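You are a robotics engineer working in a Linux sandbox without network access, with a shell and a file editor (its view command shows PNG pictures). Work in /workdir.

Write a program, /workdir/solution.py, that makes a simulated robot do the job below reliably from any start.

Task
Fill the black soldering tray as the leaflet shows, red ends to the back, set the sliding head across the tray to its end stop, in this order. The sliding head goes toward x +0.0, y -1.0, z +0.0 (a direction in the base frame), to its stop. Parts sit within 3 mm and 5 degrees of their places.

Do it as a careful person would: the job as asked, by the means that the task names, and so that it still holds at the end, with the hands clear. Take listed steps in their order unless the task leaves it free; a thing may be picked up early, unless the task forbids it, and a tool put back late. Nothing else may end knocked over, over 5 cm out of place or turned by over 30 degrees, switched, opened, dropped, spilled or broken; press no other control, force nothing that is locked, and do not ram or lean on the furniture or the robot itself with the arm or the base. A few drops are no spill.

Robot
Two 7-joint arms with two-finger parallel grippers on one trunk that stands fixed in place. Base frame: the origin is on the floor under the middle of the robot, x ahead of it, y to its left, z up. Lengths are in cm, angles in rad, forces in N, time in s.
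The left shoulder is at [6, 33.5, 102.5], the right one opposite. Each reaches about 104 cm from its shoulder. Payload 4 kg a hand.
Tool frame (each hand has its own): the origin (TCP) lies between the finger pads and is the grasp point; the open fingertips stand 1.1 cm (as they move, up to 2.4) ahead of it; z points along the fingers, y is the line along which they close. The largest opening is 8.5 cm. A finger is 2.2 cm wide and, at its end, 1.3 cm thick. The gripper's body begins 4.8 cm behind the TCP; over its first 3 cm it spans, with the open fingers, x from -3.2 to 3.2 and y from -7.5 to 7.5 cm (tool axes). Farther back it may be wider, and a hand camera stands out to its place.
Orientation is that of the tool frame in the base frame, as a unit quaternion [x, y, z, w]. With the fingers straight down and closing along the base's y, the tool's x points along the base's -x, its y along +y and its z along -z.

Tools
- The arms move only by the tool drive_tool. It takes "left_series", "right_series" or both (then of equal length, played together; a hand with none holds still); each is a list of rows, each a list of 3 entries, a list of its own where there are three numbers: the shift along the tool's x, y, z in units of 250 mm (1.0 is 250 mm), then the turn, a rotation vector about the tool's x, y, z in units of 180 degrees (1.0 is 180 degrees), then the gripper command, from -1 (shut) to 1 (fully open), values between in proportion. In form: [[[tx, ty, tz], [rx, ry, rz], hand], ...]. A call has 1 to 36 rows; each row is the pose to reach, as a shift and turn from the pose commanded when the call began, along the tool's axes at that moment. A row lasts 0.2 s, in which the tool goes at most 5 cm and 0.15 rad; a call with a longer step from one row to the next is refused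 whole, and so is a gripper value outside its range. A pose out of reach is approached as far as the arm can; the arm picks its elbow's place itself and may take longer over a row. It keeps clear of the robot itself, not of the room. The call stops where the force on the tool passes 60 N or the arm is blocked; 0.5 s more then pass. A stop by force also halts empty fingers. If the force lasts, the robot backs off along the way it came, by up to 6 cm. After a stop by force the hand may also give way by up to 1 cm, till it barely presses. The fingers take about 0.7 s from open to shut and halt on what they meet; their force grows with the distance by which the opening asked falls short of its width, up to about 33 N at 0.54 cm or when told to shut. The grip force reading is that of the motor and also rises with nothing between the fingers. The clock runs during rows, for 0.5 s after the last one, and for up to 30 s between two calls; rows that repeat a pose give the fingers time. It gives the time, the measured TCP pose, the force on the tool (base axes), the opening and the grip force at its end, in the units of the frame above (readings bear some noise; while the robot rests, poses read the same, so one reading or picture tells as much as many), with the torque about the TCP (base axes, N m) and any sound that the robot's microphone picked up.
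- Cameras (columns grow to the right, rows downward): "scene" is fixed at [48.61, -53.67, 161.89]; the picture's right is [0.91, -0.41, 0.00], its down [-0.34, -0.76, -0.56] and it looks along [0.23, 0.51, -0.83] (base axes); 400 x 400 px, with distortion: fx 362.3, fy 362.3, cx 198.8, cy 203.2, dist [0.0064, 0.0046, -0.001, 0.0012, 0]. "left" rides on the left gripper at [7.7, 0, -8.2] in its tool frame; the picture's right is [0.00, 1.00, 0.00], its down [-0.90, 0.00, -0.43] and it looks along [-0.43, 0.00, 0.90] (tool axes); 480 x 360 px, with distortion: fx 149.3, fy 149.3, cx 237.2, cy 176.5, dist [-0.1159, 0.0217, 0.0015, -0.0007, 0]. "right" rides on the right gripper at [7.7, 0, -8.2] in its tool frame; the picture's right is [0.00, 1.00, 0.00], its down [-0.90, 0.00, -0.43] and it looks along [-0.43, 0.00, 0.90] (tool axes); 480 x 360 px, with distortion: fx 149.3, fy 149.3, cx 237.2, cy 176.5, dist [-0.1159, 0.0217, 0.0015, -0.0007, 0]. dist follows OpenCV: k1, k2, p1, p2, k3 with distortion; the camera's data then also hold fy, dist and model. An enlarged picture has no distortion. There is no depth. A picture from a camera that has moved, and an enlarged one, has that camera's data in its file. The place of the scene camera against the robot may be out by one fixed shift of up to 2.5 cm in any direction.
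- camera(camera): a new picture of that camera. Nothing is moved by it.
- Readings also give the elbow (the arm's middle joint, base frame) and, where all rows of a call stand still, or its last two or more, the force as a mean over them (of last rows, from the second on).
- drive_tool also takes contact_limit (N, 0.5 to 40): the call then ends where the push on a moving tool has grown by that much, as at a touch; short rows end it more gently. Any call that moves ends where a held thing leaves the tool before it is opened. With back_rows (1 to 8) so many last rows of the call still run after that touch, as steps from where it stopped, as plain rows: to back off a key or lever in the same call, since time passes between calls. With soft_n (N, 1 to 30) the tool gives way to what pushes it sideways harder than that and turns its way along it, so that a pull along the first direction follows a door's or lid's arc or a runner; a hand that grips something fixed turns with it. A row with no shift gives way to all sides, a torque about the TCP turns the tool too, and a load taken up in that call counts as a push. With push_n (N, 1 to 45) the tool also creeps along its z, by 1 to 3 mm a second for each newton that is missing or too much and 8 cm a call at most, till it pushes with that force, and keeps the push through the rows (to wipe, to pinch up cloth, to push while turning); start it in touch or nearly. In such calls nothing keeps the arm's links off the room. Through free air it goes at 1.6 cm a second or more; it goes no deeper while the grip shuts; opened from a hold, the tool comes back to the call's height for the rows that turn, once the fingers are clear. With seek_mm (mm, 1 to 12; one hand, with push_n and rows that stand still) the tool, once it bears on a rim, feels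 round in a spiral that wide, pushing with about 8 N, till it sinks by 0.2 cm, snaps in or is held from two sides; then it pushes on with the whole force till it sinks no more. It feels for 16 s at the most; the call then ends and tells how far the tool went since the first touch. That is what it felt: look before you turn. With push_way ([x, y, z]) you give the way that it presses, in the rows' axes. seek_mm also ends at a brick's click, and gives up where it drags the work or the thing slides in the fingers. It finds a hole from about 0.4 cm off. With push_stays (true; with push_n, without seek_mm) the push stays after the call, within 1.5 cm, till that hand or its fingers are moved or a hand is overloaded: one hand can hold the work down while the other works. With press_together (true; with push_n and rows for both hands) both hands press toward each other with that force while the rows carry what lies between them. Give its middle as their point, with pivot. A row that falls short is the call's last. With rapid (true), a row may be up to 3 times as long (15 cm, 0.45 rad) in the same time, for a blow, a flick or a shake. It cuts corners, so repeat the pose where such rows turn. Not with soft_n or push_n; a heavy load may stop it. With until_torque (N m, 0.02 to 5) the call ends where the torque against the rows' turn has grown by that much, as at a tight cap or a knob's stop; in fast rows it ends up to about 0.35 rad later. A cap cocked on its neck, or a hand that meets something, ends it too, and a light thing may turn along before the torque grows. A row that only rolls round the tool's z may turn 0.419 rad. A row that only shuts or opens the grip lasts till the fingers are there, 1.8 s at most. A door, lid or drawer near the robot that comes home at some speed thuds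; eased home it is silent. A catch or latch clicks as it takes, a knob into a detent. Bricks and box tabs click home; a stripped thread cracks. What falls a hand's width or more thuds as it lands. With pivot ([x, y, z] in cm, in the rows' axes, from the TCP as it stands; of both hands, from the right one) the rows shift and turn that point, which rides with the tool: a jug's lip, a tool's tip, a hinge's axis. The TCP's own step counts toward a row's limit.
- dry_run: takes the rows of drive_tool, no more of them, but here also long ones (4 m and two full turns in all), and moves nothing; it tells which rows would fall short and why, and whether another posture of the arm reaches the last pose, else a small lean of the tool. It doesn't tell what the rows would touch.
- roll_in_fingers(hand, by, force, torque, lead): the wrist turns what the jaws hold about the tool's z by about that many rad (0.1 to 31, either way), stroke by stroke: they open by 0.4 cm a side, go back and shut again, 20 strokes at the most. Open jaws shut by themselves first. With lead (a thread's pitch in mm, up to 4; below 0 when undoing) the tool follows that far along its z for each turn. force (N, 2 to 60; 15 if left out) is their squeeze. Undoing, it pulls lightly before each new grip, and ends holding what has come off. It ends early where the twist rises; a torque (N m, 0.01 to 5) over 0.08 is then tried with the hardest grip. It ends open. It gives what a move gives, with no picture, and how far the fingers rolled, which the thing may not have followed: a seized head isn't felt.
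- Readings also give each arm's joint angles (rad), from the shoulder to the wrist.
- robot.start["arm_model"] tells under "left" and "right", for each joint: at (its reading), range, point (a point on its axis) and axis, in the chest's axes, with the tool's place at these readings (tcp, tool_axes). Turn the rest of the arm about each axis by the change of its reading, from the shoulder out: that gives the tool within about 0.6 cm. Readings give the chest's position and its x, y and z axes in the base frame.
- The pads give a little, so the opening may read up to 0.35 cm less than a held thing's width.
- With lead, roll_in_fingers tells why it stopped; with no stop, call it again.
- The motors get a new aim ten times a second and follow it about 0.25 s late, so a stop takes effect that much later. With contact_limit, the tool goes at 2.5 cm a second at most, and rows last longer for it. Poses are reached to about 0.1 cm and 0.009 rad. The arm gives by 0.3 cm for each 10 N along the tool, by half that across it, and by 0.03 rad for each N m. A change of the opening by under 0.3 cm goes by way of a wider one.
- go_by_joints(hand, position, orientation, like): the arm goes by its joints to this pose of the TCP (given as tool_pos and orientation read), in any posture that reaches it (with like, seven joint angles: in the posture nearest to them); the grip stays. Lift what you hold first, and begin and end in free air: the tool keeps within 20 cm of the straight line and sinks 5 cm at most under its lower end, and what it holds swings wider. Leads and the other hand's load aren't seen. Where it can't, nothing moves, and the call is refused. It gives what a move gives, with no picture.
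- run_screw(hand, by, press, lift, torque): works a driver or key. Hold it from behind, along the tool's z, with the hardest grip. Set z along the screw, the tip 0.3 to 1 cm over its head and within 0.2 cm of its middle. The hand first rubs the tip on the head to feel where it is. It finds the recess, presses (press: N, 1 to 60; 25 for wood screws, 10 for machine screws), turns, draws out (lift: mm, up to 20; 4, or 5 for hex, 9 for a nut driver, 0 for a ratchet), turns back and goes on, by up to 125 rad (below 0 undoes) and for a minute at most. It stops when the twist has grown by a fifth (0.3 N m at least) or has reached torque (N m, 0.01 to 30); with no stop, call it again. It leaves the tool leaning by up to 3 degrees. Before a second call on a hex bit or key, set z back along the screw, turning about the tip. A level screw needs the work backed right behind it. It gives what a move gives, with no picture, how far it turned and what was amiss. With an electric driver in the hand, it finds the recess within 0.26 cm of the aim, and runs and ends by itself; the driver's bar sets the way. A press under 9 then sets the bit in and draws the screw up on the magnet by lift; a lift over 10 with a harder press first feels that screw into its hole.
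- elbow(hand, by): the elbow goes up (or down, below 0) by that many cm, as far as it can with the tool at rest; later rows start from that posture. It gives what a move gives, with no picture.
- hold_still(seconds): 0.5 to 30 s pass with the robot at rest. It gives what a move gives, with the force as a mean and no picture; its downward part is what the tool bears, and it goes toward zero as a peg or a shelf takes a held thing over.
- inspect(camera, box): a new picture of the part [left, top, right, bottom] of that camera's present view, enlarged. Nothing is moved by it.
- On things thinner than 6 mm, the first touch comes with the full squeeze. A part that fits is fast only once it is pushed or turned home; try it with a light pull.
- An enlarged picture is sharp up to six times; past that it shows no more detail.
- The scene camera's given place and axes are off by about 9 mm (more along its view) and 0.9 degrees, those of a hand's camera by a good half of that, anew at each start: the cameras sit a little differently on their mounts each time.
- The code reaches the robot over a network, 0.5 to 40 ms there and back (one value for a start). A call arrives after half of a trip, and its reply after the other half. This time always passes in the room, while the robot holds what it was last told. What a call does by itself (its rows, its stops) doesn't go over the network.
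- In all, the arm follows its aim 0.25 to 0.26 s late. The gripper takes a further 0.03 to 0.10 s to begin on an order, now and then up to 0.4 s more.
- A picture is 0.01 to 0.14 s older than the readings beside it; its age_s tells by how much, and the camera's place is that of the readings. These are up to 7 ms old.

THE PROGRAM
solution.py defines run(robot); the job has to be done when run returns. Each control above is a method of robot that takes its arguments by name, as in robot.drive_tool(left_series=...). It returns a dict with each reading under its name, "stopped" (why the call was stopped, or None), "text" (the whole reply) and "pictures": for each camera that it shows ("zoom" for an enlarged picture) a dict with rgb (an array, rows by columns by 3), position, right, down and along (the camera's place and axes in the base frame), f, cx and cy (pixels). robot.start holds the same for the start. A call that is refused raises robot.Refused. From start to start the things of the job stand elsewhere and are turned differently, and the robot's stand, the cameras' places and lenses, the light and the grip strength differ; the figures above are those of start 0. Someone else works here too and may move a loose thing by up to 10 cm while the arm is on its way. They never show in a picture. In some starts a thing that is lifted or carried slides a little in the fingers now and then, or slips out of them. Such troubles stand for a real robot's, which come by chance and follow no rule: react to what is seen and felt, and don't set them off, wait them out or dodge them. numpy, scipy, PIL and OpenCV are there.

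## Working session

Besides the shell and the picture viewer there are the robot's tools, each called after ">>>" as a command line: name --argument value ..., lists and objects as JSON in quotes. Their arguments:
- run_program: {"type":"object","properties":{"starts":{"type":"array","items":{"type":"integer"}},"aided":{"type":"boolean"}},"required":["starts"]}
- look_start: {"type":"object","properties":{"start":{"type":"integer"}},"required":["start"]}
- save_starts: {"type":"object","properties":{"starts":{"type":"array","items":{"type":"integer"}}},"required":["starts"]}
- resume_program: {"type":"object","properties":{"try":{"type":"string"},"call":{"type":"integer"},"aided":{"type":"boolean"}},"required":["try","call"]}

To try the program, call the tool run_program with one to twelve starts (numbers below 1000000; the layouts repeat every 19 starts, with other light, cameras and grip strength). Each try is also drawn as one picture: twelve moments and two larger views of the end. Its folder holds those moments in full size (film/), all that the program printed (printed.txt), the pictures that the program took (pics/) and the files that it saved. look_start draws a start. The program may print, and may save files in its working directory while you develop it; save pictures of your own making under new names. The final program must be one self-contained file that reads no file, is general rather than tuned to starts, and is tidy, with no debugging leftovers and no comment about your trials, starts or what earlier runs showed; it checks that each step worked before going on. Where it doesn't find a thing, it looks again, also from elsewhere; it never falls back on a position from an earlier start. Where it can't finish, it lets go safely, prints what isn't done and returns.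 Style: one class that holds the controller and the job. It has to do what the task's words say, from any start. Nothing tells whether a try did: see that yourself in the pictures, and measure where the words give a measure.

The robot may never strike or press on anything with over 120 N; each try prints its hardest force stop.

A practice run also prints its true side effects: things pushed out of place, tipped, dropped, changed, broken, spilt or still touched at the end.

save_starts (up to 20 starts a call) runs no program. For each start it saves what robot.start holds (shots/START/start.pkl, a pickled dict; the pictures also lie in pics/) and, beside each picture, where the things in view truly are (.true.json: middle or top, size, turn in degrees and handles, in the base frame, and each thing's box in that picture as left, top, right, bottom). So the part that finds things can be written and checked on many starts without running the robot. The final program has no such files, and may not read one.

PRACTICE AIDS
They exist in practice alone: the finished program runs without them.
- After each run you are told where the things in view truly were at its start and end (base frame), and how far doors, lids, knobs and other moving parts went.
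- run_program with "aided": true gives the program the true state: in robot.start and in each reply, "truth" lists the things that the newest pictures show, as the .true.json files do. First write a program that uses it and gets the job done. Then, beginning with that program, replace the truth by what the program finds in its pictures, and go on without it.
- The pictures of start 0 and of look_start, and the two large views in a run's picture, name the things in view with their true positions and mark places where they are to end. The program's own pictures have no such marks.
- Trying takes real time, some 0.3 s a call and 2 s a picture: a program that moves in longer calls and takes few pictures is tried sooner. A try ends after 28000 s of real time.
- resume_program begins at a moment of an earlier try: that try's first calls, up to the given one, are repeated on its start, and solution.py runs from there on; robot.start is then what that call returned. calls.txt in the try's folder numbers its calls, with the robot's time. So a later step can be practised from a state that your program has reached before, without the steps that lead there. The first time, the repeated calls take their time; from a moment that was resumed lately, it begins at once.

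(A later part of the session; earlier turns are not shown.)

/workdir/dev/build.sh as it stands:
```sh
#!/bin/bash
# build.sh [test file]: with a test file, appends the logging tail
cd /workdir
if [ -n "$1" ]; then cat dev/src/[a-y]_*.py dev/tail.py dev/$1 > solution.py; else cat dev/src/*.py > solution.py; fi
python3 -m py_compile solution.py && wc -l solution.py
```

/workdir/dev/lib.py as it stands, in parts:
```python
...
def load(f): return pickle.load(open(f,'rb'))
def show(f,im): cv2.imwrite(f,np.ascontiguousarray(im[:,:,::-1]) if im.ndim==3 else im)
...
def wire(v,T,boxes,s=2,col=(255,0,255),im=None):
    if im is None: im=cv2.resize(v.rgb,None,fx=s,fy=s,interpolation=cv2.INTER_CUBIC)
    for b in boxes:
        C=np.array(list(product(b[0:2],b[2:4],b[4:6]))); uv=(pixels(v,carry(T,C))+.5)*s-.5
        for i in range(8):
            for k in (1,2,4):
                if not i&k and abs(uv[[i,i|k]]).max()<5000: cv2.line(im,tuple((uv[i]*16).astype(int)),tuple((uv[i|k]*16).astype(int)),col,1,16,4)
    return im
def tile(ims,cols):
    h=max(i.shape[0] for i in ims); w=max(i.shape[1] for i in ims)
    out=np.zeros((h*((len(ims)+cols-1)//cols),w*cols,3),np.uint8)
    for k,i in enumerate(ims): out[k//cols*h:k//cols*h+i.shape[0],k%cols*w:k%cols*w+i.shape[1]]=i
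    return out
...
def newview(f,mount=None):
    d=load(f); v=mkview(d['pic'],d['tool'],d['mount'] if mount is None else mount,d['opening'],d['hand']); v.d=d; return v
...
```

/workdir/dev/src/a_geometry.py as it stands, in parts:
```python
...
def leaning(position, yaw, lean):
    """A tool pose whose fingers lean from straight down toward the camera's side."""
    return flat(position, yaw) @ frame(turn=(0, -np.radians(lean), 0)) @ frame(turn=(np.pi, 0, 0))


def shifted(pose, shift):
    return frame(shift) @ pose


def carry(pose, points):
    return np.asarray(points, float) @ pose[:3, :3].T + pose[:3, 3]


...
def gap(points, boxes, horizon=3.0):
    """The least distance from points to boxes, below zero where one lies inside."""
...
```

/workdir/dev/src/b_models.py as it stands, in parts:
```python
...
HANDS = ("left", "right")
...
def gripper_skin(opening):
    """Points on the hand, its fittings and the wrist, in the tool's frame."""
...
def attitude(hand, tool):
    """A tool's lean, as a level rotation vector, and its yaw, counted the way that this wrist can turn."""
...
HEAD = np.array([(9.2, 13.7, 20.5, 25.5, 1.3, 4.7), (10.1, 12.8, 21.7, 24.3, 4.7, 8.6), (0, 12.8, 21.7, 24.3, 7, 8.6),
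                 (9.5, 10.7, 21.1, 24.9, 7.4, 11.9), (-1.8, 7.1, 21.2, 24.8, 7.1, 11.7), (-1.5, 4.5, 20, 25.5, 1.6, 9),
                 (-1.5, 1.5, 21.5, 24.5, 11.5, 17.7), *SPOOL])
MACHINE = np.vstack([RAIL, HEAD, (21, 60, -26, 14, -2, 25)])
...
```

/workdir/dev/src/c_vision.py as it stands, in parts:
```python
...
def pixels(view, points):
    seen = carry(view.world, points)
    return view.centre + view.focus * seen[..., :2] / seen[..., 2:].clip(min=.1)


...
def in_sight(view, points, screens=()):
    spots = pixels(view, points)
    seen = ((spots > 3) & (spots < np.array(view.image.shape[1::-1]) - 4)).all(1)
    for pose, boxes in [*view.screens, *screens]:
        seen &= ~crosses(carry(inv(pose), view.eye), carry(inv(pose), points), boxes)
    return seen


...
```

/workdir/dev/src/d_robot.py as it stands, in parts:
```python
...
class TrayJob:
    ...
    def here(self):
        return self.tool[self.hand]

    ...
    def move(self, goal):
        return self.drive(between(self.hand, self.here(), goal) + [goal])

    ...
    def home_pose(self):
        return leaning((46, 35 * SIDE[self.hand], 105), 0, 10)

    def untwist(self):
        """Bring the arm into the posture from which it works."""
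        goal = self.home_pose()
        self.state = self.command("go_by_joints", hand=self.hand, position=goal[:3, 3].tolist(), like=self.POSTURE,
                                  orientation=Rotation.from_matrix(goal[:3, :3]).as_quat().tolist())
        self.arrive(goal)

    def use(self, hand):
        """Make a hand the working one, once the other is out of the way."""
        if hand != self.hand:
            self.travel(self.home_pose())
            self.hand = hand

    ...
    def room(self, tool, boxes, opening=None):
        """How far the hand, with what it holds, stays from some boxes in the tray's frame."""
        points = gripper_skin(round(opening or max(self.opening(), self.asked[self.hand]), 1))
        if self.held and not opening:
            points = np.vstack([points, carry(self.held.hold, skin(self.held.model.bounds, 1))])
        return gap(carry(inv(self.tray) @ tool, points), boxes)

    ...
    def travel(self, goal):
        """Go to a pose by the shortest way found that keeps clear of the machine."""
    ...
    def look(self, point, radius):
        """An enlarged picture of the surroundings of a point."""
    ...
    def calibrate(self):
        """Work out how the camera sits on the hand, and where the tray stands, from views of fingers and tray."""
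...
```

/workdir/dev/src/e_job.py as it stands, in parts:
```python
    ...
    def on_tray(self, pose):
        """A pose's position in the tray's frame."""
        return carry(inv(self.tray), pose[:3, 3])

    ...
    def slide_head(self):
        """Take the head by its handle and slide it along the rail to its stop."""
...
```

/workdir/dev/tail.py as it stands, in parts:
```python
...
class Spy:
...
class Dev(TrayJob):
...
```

```bash
cd /workdir; cut -c1-230 runs/022_start1/log.txt; cat > /tmp/w/a.py <<'EOF'
exec(open('/workdir/dev/lib.py').read())
ims=[load(f)['pic']['rgb'] for f in sorted(glob.glob('/workdir/runs/022_start1/v*.pkl'))]
ims=[load('/workdir/runs/021_start1/v059.pkl')['pic']['rgb']]+ims
show('/tmp/w/a.png',tile([i[:,80:400] for i in ims],4))
EOF
python3 /tmp/w/a.py
```

```text
  [150] look 1 run left [70.4  7.2 76.8] r=3.0
   truth [([69.1, 6.4, 77.1], -180.0, 84)] None
  [151] t=394.5 drive l n=2 p=[70.22, 7.7, 81.9] F=[-0.4, 0.0, 0.2] w=1.34 g=0.0 q=[0.0, 1.1, -0.5, 0.9, 0.2, 1.1, 1.2] {'contact_limit': 12, 'soft_n': 30} 
  [152] look 2 run left [70.4  7.2 76.8] r=3.0
   truth [([69.1, 6.4, 77.1], -180.0, 84)] None
  [153] t=395.3 drive l n=1 p=[70.24, 7.62, 82.55] F=[0.3, 0.5, -1.0] w=1.34 g=0.0 q=[0.0, 1.1, -0.5, 0.9, 0.2, 1.1, 1.2] {'contact_limit': 12, 'soft_n': 30} 
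  [154] look 3 run left [70.4  7.2 76.8] r=3.0
   truth [([69.1, 6.4, 77.1], -180.0, 84)] None
  [155] t=396.0 drive l n=1 p=[70.23, 7.7, 83.08] F=[-0.8, -0.1, 0.4] w=1.34 g=0.0 q=[0.0, 1.1, -0.5, 0.9, 0.2, 1.1, 1.2] {'contact_limit': 12, 'soft_n': 30} 
  [156] look 4 run left [70.4  7.2 76.8] r=3.0
   truth [([69.1, 6.4, 77.1], -180.0, 84)] None
  [157] t=396.8 drive l n=1 p=[70.39, 7.65, 83.47] F=[0.6, -0.2, -0.1] w=1.34 g=0.0 q=[0.0, 1.1, -0.5, 0.8, 0.2, 1.2, 1.2] {'contact_limit': 12, 'soft_n': 30} 
  [158] look 5 run left [70.4  7.2 76.8] r=3.0
   truth [([69.1, 6.4, 77.1], -180.0, 84)] None
  [159] t=397.7 drive l n=2 p=[70.16, 7.74, 83.87] F=[-0.4, -0.1, -0.9] w=1.34 g=0.1 q=[0.0, 1.1, -0.5, 0.8, 0.2, 1.2, 1.2] {'contact_limit': 12, 'soft_n': 30} 
  [160] look 6 run left [70.4  7.2 76.8] r=3.0
   truth [([69.1, 6.4, 77.1], -180.0, 84)] None
  [161] t=398.6 drive l n=2 p=[70.24, 7.69, 84.33] F=[-0.2, -0.5, -0.1] w=1.34 g=0.0 q=[0.0, 1.1, -0.5, 0.8, 0.2, 1.2, 1.2] {'contact_limit': 12, 'soft_n': 30} 
  [162] look 7 run left [70.4  7.2 76.8] r=3.0
   truth [([69.1, 6.4, 77.1], -180.0, 84)] None
```

View /tmp/w/a.png

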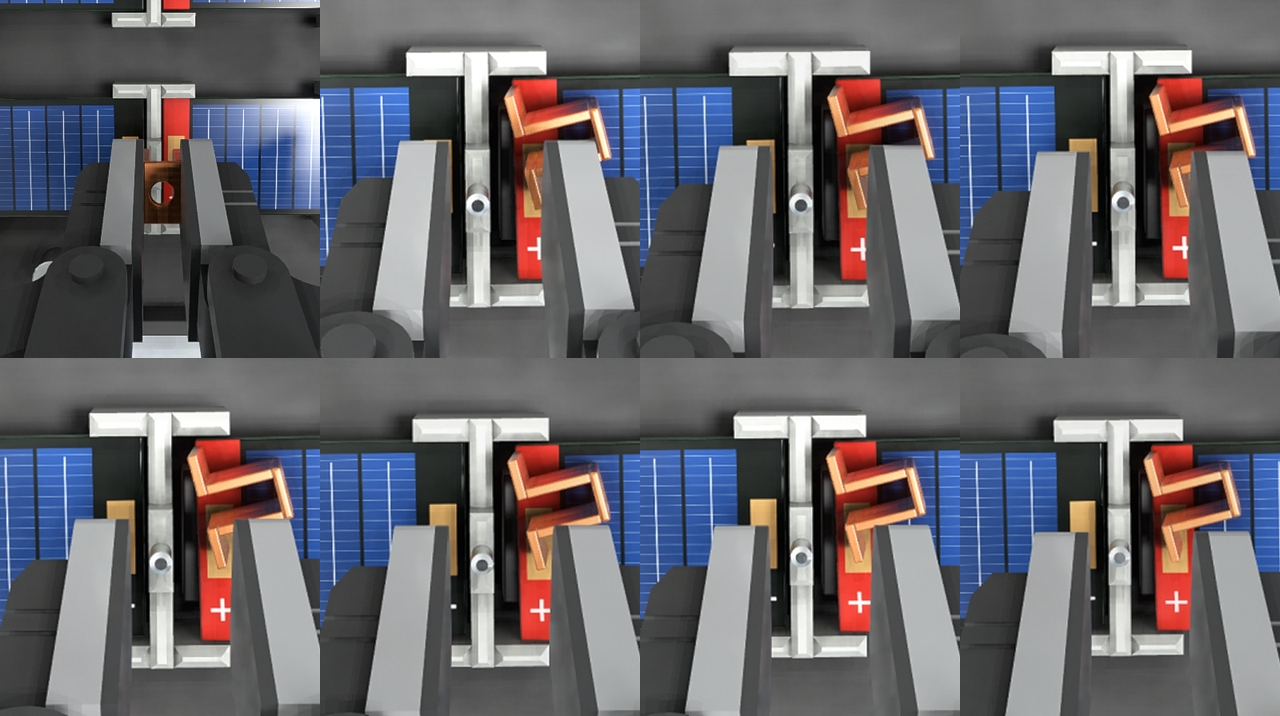

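```bash
cd /workdir; ls runs/021_start6 | grep -v pkl; cat runs/020_start6/printed.txt | head -5; for r in 020_start1 020_start6 021_start1 021_start6; do echo $r; python3 - <<EOF
import pickle,glob
last=None
for f in sorted(glob.glob('/workdir/runs/$r/v*.pkl')):
    d=pickle.load(open(f,'rb'))
    for t in d['truth'] or []:
        if 'head' in t['name']:
            s={k:v for k,v in t.items() if k not in('name','box','size','handles','foot_top_z')}
            if s!=last: print(f[-7:-4],d['who'],s); last=s
EOF
done
```

```text
calls.txt
film
film.png
log.txt
pics
printed.txt
solution.py
NOT DONE a link would not go into its place
020_start1
001 find_fingertips {'centre': [76.1, 21.0, 85.6], 'moves': 'slides', 'axis': [0.0, -1.0, 0.0], 'now': 0.0, 'shut_open': [0.0, 41.0]}
020_start6
001 find_fingertips {'centre': [76.1, 21.0, 85.6], 'moves': 'slides', 'axis': [0.0, -1.0, 0.0], 'now': 0.0, 'shut_open': [0.0, 41.0]}
021_start1
001 find_fingertips {'centre': [76.1, 21.0, 85.6], 'moves': 'slides', 'axis': [0.0, -1.0, 0.0], 'now': 0.0, 'shut_open': [0.0, 41.0]}
086 sight {'centre': [76.1, 21.0, 85.6], 'moves': 'slides', 'axis': [0.0, -1.0, 0.0], 'now': 0.02, 'shut_open': [0.0, 41.0]}
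087 survey {'centre': [76.1, 20.9, 85.6], 'moves': 'slides', 'axis': [0.0, -1.0, 0.0], 'now': 0.04, 'shut_open': [0.0, 41.0]}
021_start6
001 find_fingertips {'centre': [76.1, 21.0, 85.6], 'moves': 'slides', 'axis': [0.0, -1.0, 0.0], 'now': 0.0, 'shut_open': [0.0, 41.0]}
133 look_at_slot {'centre': [76.1, 21.0, 85.6], 'moves': 'slides', 'axis': [0.0, -1.0, 0.0], 'now': 0.03, 'shut_open': [0.0, 41.0]}
```

```bash
cd /workdir; awk '/look 85 /,/look 87 /' runs/021_start1/log.txt | cut -c1-200; awk '/look 131 /,/look 133 /' runs/021_start6/log.txt | cut -c1-200
```

```text
  [248] look 85 sight left [68.4 31.6 74.8] r=4.1
   truth  link [68.4, 31.7, 74.7] -24.0 0
# sight 0.898 [-0.008  0.745 -0.477  0.002  0.001 -0.05 ]
# PLAN left link [65.396 30.077 74.393] cost 25.174 room 0.321 att [12. -1. 80.] 1.4 2.6 [-0.091 -0.877  4.107]
  [249] t=636.0 drive l n=36 p=[65.5, 29.11, 80.7] F=[0.4, -0.4, -0.5] w=2.61 g=0.0 q=[0.4, 0.9, 0.5, 1.2, -0.3, 1.0, -1.0]  
  [250] t=638.3 drive l n=9 p=[65.25, 28.8, 80.67] F=[-0.3, 0.1, 0.0] w=2.61 g=0.1 q=[0.5, 1.0, 0.6, 1.3, -0.3, 1.0, -1.3]  
  [251] look 86 sight left [65.4 30.1 74.4] r=4.1
   truth  link [65.5, 30.1, 74.7] -10.0 113
# sight 1.0 [-0.044 -0.344 -0.158 -0.008 -0.008  0.01 ]
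  [252] t=642.1 drive l n=17 p=[65.39, 29.51, 77.52] F=[0.3, 0.0, -0.9] w=2.61 g=0.2 q=[0.4, 1.0, 0.6, 1.3, -0.3, 0.9, -1.3] {'contact_limit': 4, 'soft_n': 30} stopped in row 17 (left hand): the force
  [253] t=643.2 drive l n=1 p=[65.4, 29.51, 77.57] F=[-1.5, -0.2, -0.6] w=1.4 g=30.8 q=[0.4, 1.0, 0.6, 1.3, -0.3, 0.9, -1.3]  
  [254] t=645.3 drive l n=8 p=[65.35, 28.85, 80.93] F=[-1.1, 0.2, 0.0] w=1.4 g=31.0 q=[0.5, 1.0, 0.6, 1.3, -0.3, 1.0, -1.3] {'contact_limit': 12, 'soft_n': 30} 
# ASIDE [65.489 34.896 74.649] tilt 69.575 att [-30.   0.  90.]
  [255] t=648.3 drive l n=12 p=[65.72, 36.33, 81.68] F=[0.0, -0.7, 0.0] w=1.4 g=30.6 q=[-0.2, 1.0, 0.2, 1.1, -0.7, 1.3, -0.9]  
  [256] t=653.2 drive l n=27 p=[65.47, 36.36, 77.59] F=[0.7, 0.0, 0.5] w=1.4 g=30.8 q=[-0.2, 1.1, 0.2, 1.1, -0.7, 1.2, -0.9] {'contact_limit': 3, 'soft_n': 30} stopped in row 22 (left hand): the force
  [257] t=654.5 drive l n=1 p=[65.47, 36.35, 77.58] F=[-0.4, 0.1, 0.2] w=1.95 g=0.0 q=[-0.2, 1.1, 0.2, 1.1, -0.7, 1.2, -0.9]  
  [258] t=656.6 drive l n=8 p=[65.49, 36.38, 81.4] F=[-0.8, 0.2, 0.2] w=1.95 g=0.0 q=[-0.2, 1.0, 0.2, 1.1, -0.7, 1.3, -0.9] {'contact_limit': 12, 'soft_n': 30} 
  [259] t=662.4 drive l n=26 p=[65.39, 32.86, 91.93] F=[-0.3, 0.2, -0.3] w=8.53 g=0.0 q=[0.1, 0.6, 0.1, 1.6, -0.1, 0.7, 0.1]  
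  [260] look 87 survey left [70.5 32.9 73.9] r=15.8
  [463] look 131 notice left [61.  28.2 75.2] r=3.7
# identify link 0.974 [60.986 28.252 74.88  -0.001  0.001 -2.976]
# PLAN left link [60.986 28.252 74.88 ] cost 9.494 room 0.9 att [  -3.   20. -171.] 0.84 2.0 [ 0.003 -0.004  4.2  ]
  [464] t=1210.2 drive l n=36 p=[60.99, 28.01, 81.63] F=[-0.4, 0.7, 1.1] w=1.99 g=0.1 q=[-0.2, 1.1, -0.6, 1.0, 0.4, 1.5, 2.6]  
  [465] t=1211.9 drive l n=6 p=[61.58, 28.34, 81.34] F=[0.2, 0.2, 0.2] w=1.99 g=0.2 q=[-0.2, 1.2, -0.6, 0.9, 0.4, 1.6, 2.7]  
  [466] look 132 sight left [61.  28.3 74.9] r=4.1
   truth  link [61.0, 28.2, 74.7] 10.0 0
# sight 0.857 [-0.015  0.043  0.012 -0.002 -0.002  0.006]
  [467] t=1216.2 drive l n=18 p=[61.42, 28.24, 77.07] F=[-0.2, 0.2, -0.3] w=1.99 g=0.1 q=[-0.2, 1.2, -0.6, 0.9, 0.4, 1.5, 2.7] {'contact_limit': 4, 'soft_n': 30} 
  [468] t=1217.1 drive l n=1 p=[61.42, 28.24, 77.06] F=[-0.2, 0.2, 0.0] w=0.87 g=22.5 q=[-0.2, 1.2, -0.6, 0.9, 0.4, 1.5, 2.7]  
  [469] t=1219.4 drive l n=9 p=[61.5, 28.3, 81.26] F=[-0.3, 0.7, -0.8] w=0.87 g=22.4 q=[-0.2, 1.2, -0.6, 0.9, 0.4, 1.6, 2.7] {'contact_limit': 12, 'soft_n': 30} 
  [470] t=1226.1 drive l n=28 p=[70.63, 7.91, 83.31] F=[1.0, 0.0, 0.1] w=0.87 g=22.7 q=[0.1, 1.1, -0.4, 0.8, 0.0, 1.1, 1.3]  
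  [471] t=1227.0 drive l n=2 p=[70.53, 7.84, 82.49] F=[0.1, 0.4, 0.0] w=0.87 g=23.1 q=[0.1, 1.1, -0.4, 0.9, 0.0, 1.1, 1.3] {'contact_limit': 4, 'soft_n': 30} 
  [472] look 133 look_at_slot left [70.5  7.3 79.2] r=4.4
```

```bash
cd /workdir; cat > /tmp/w/a.py <<'EOF'
exec(open('/workdir/dev/lib.py').read())
class J(TrayJob):
    def __init__(s): pass
    def note(s,*a): print('   #',*a)
    def opening(s): return s.w
    def drive(s,poses,**k):
        rs=[s.room(p,MACHINE) for p in poses]; k=int(np.argmin(rs)); 
        pts=carry(inv(s.tray)@poses[k],gripper_skin(round(s.w,1)))
        g=[gap(p[None],MACHINE) for p in pts]; i=int(np.argmin(g))
        print('rooms',np.round(rs,1)); print('at',k,s.on_tray(poses[k]),np.degrees(attitude('left',poses[k])),'hand pt',gripper_skin(round(s.w,1))[i],'world',pts[i]); print('z',np.round([s.on_tray(p)[2] for p in poses],1)); return True
for r,a,b,w in ((1,85,86,2.6),(6,132,133,.9),(6,131,132,2.)):
    A,B=load(f'runs/021_start{r}/v{a:03d}.pkl'),load(f'runs/021_start{r}/v{b:03d}.pkl')
    j=J(); j.hand='left'; j.tray=A['tray']; j.tool={'left':A['tool']}; j.w=w; j.asked={'left':w}; j.held=None
    j.travel(shifted(B['tool'],(0,0,.8*(b==133))))
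EOF
python3 /tmp/w/a.py
```

```text
rooms [3.  3.  3.  3.  3.  3.  3.  3.  3.  3.  2.9 2.6 2.5 2.4 2.4 2.8 2.9 3.  3.  3.  3.  3.  3.  2.9 2.6 2.4 2.3 2.1 1.9 1.7 1.6 1.7 1.7 1.5 1.4 1.2 1.2 1.1 1.1 1.1 1.1 1.1
 1.1 1.1 1.1]
at 41 [-5.198 30.889  4.278] [11.852 -1.201 78.369] hand pt [ -2.6   4.2 -10. ] world [-1.801 25.513 13.44 ]
z [4.4 4.4 4.4 4.4 4.4 4.4 4.4 4.4 4.4 4.4 4.4 4.4 4.4 4.4 4.4 4.4 4.4 4.4 4.4 4.4 4.4 4.4 4.4 4.3 4.3 4.3 4.3 4.3 4.3 4.3 4.3 4.3 4.3 4.3 4.3 4.3 4.3 4.3 4.3 4.3 4.3 4.3
 4.3 4.3 4.3]
rooms [2.6 2.5 2.4 2.1 1.8 1.5 1.5 1.7 2.  2.3 2.7 3.  3.  3.  3.  3.  3.  3.  3.  3.  3.  3.  3.  3.  3.  2.5 2.5 2.5]
at 6 [-9.747 26.238  5.999] [  -6.558   15.846 -154.525] hand pt [ -2.6  -4.2 -10. ] world [-2.985 24.644 14.725]
z [5.  5.1 5.1 5.3 5.5 5.7 6.  6.3 6.6 7.  7.3 7.7 8.  8.3 8.7 9.  9.2 9.5 9.7 9.8 9.9 9.9 9.6 8.9 8.  7.3 6.9 6.9]
rooms [3.  3.  3.  3.  3.  3.  3.  3.  3.  3.  3.  3.  3.  3.  3.  3.  3.  3.  3.  3.  3.  3.  3.  3.  3.  3.  3.  3.  3.  3.  3.  3.  3.  3.  3.  3.  2.9 2.8 2.7 2.6 2.6 2.6]
at 41 [-8.944 30.303  5.023] [  -3.236   19.759 -170.478] hand pt [-2.6   -4.2   -8.833] world [-2.857 27.055 12.427]
z [15.5 15.5 15.4 15.3 15.1 15.  14.7 14.5 14.3 14.  13.7 13.4 13.1 12.7 12.4 12.  11.6 11.3 10.9 10.5 10.1  9.7  9.3  9.   8.6  8.2  7.9  7.5  7.2  6.9  6.6  6.3  6.1
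  5.8  5.6  5.5  5.3  5.2  5.1  5.   5.   5. ]
```

```bash
cd /workdir; cat > /tmp/w/a.py <<'EOF'
exec(open('/workdir/dev/lib.py').read())
ims=[]
for f in sorted(glob.glob('runs/021_start1/v0[0-5]*.pkl')):
    v=newview(f); T=v.d['tray']
    if T is None: continue
    v.screens=[]
    P=carry(T,[(0,23,17.7),(0,23,12),(0,23,5)])
    if in_sight(v,P).sum()>=2: print(f,v.d['who'],pixels(v,P).round().tolist()); ims.append(wire(v,T,HEAD[[4,5,6]],1.3))
show('/tmp/w/a.png',tile(ims[:4],2))
EOF
python3 /tmp/w/a.py; ls runs/021_start6/film
```

```text
runs/021_start1/v007.pkl find_fingertips [[526.0, -15.0], [465.0, 6.0], [419.0, 21.0]]
00_0s.png
01_44s.png
02_84s.png
03_123s.png
04_179s.png
05_260s.png
06_418s.png
07_589s.png
08_793s.png
09_943s.png
10_1114s.png
11_1242s.png
```

View /tmp/w/a.png

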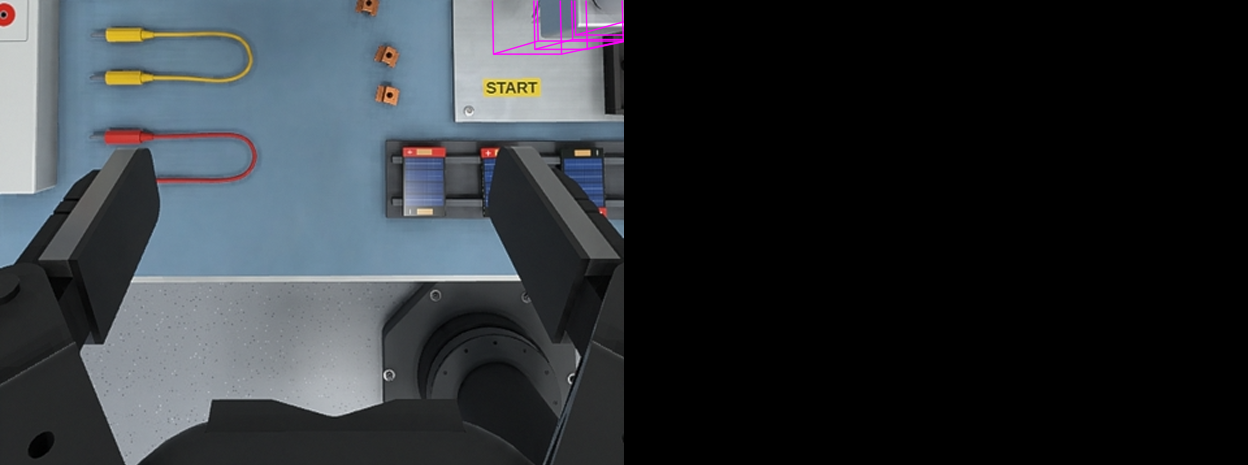

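```bash
cd /workdir; cat > dev/t_x.py <<'EOF'
def run(robot):
    j=Dev(Spy(robot))
    for j.hand in HANDS: j.untwist()
    for hand in HANDS[::-1]:
        j.use(hand); j.calibrate()
    H=carry(j.tray,(0,23,12))
    for p,yaw,lean in (((-16,23,12),0,55),((-14,34,12),-45,55),((-2,40,12),-90,55),((-14,12,14),40,55)):
        j.travel(leaning(carry(j.tray,p),yaw,lean)); j.look(H,9)
    j.travel(j.home_pose())
    for yaw in (90,45,0,135,-90):
        j.hand='left'; j.asked['left']=2; j.move(leaning((55,15,100),yaw-180 if yaw>100 else yaw,0)); L=j.here()
        j.hand='right'; j.move(leaning((55,-14,104),90,65)); j.look(carry(L,(0,0,-12)),14)
        _pickle.dump(L,open(f'L{j.k}.pkl','wb'))
    j.move(j.home_pose()); j.hand='left'
    j.slide_head()
EOF
dev/build.sh t_x.py
```

```text
1148 solution.py
```

>>> run_program --starts '[6]' --aided true

```text
start 6: the program crashed; ended at 92 s after 32 calls; force stops 0; side effects: none; picture: runs/023_start6/film.png
truly, at the start (base frame, cm): red-ended solar panel middle [55.1, 23.9, 75.5], turned 179.0 degrees; red-ended solar panel middle [55.0, 17.2, 75.5], turned -179.0 degrees; red-ended solar panel middle [54.9, 10.5, 75.5], turned 0.0 degrees; red-ended solar panel middle [54.8, 3.8, 75.5], turned 178.0 degrees; red-ended solar panel middle [54.7, -2.9, 75.5], turned -2.0 degrees; red-ended solar panel middle [54.6, -9.6, 75.5], turned 179.0 degrees; red-ended solar panel middle [54.5, -16.3, 75.5], turned 177.0 degrees; red-ended solar panel middle [54.5, -23.0, 75.5], turned -1.0 degrees; copper link middle [61.0, 28.5, 74.7], turned 9.0 degrees; copper link middle [67.6, 34.0, 74.7], turned 6.0 degrees; copper link middle [71.9, 36.0, 74.7], turned 1.0 degrees; hold-down bar middle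 [73.8, -29.8, 74.6], turned 1.0 degrees; hold-down bar middle [67.7, -39.2, 74.6], turned -3.0 degrees; sliding head middle [76.1, 21.0, 85.6], slid to 0.0 (shut 0.0, open 41.0); long panel board middle [54.8, 0.4, 74.7], turned -91.0 degrees; red test lead middle [59.5, 47.8, 74.3]
truly, at the end (base frame, cm): red-ended solar panel middle [55.1, 23.9, 75.5], turned 179.0 degrees; red-ended solar panel middle [55.0, 17.2, 75.5], turned -179.0 degrees; red-ended solar panel middle [54.9, 10.5, 75.5], turned 0.0 degrees; red-ended solar panel middle [54.8, 3.8, 75.5], turned 178.0 degrees; red-ended solar panel middle [54.7, -2.9, 75.5], turned -2.0 degrees; red-ended solar panel middle [54.6, -9.6, 75.5], turned 179.0 degrees; red-ended solar panel middle [54.5, -16.3, 75.5], turned 177.0 degrees; red-ended solar panel middle [54.5, -23.0, 75.5], turned -1.0 degrees; copper link middle [61.0, 28.5, 74.7], turned 9.0 degrees; copper link middle [67.6, 34.0, 74.7], turned 6.0 degrees; copper link middle [71.9, 36.0, 74.7], turned 1.0 degrees; hold-down bar middle [73.8, -29.8, 74.6], turned 1.0 degrees; hold-down bar middle [67.7, -39.2, 74.6], turned -3.0 degrees; sliding head middle [76.1, 21.0, 85.6], slid to 0.0 (shut 0.0, open 41.0); long panel board middle [54.8, 0.4, 74.7], turned -91.0 degrees; new brush middle [62.5, -48.0, 76.3], turned -90.0 degrees
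truly, parts that move: sliding head slides from 0 (shut) to 410 (open) mm: 0 at the start, 0 to 0 on the way, 0 at the end
Traceback (most recent call last):
  File "solution.py", line 1141, in run
    j.travel(leaning(carry(j.tray,p),yaw,lean)); j.look(H,9)
    ~~~~~~~~^^^^^^^^^^^^^^^^^^^^^^^^^^^^^^^^^^^
  File "solution.py", line 644, in travel
    raise Mishap("the arm did not get through")
<run_path>.Mishap: the arm did not get through
```

```bash
cd /workdir; tail -9 runs/023_start6/log.txt | cut -c1-420;  cat > /tmp/w/a.py <<'EOF'
exec(open('/workdir/dev/lib.py').read())
ims=[]
for f in sorted(glob.glob('runs/023_start6/v*.pkl'))[-3:]:
    v=newview(f); T=v.d['tray']
    ims.append(wire(v,T,HEAD[[4,5,6]],1.3))
show('/tmp/w/a.png',tile(ims,2))
EOF
python3 /tmp/w/a.py
```

```text
# calib left [-0.079  0.073 -0.021  0.007  0.005 -0.006 70.5   -1.911 76.232  0.076] [0.021 0.026 0.046 0.045 0.044 0.025] 4 [ 0.019 -0.002  0.009 -0.014]
  [26] t=75.6 drive l n=14 p=[54.48, 21.07, 88.3] F=[-0.3, 0.3, -0.7] w=8.53 g=0.0 q=[0.7, 0.6, 0.4, 2.5, -0.3, -0.8, -0.2]  
  [27] look 12 run left [70.5 21.1 88.2] r=9.0
  [28] t=79.8 drive l n=18 p=[56.67, 32.02, 88.19] F=[0.3, 0.0, 0.5] w=8.53 g=0.0 q=[-0.3, 0.7, 0.2, 2.1, 1.5, -1.0, -0.4]  
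  [29] look 13 run left [70.5 21.1 88.2] r=9.0
  [30] t=84.0 drive l n=18 p=[68.43, 37.84, 88.17] F=[-0.2, 0.2, -0.1] w=8.53 g=0.1 q=[-0.4, 1.2, 0.2, 0.7, 2.1, -1.8, -1.0]  
  [31] look 14 run left [70.5 21.1 88.2] r=9.0
  [32] t=91.8 drive l n=36 p=[58.1, 14.18, 89.94] F=[0.1, 0.1, -1.3] w=8.53 g=0.0 q=[1.4, 1.6, 2.0, 1.8, 1.7, -1.3, -3.1]  
     TEXT left hand out of reach, approached as far as the arm can: row 35 (row 35: joint 7 at its end (1 is at the shoulder); short by 0.8 cm and 0.07 rad)
```

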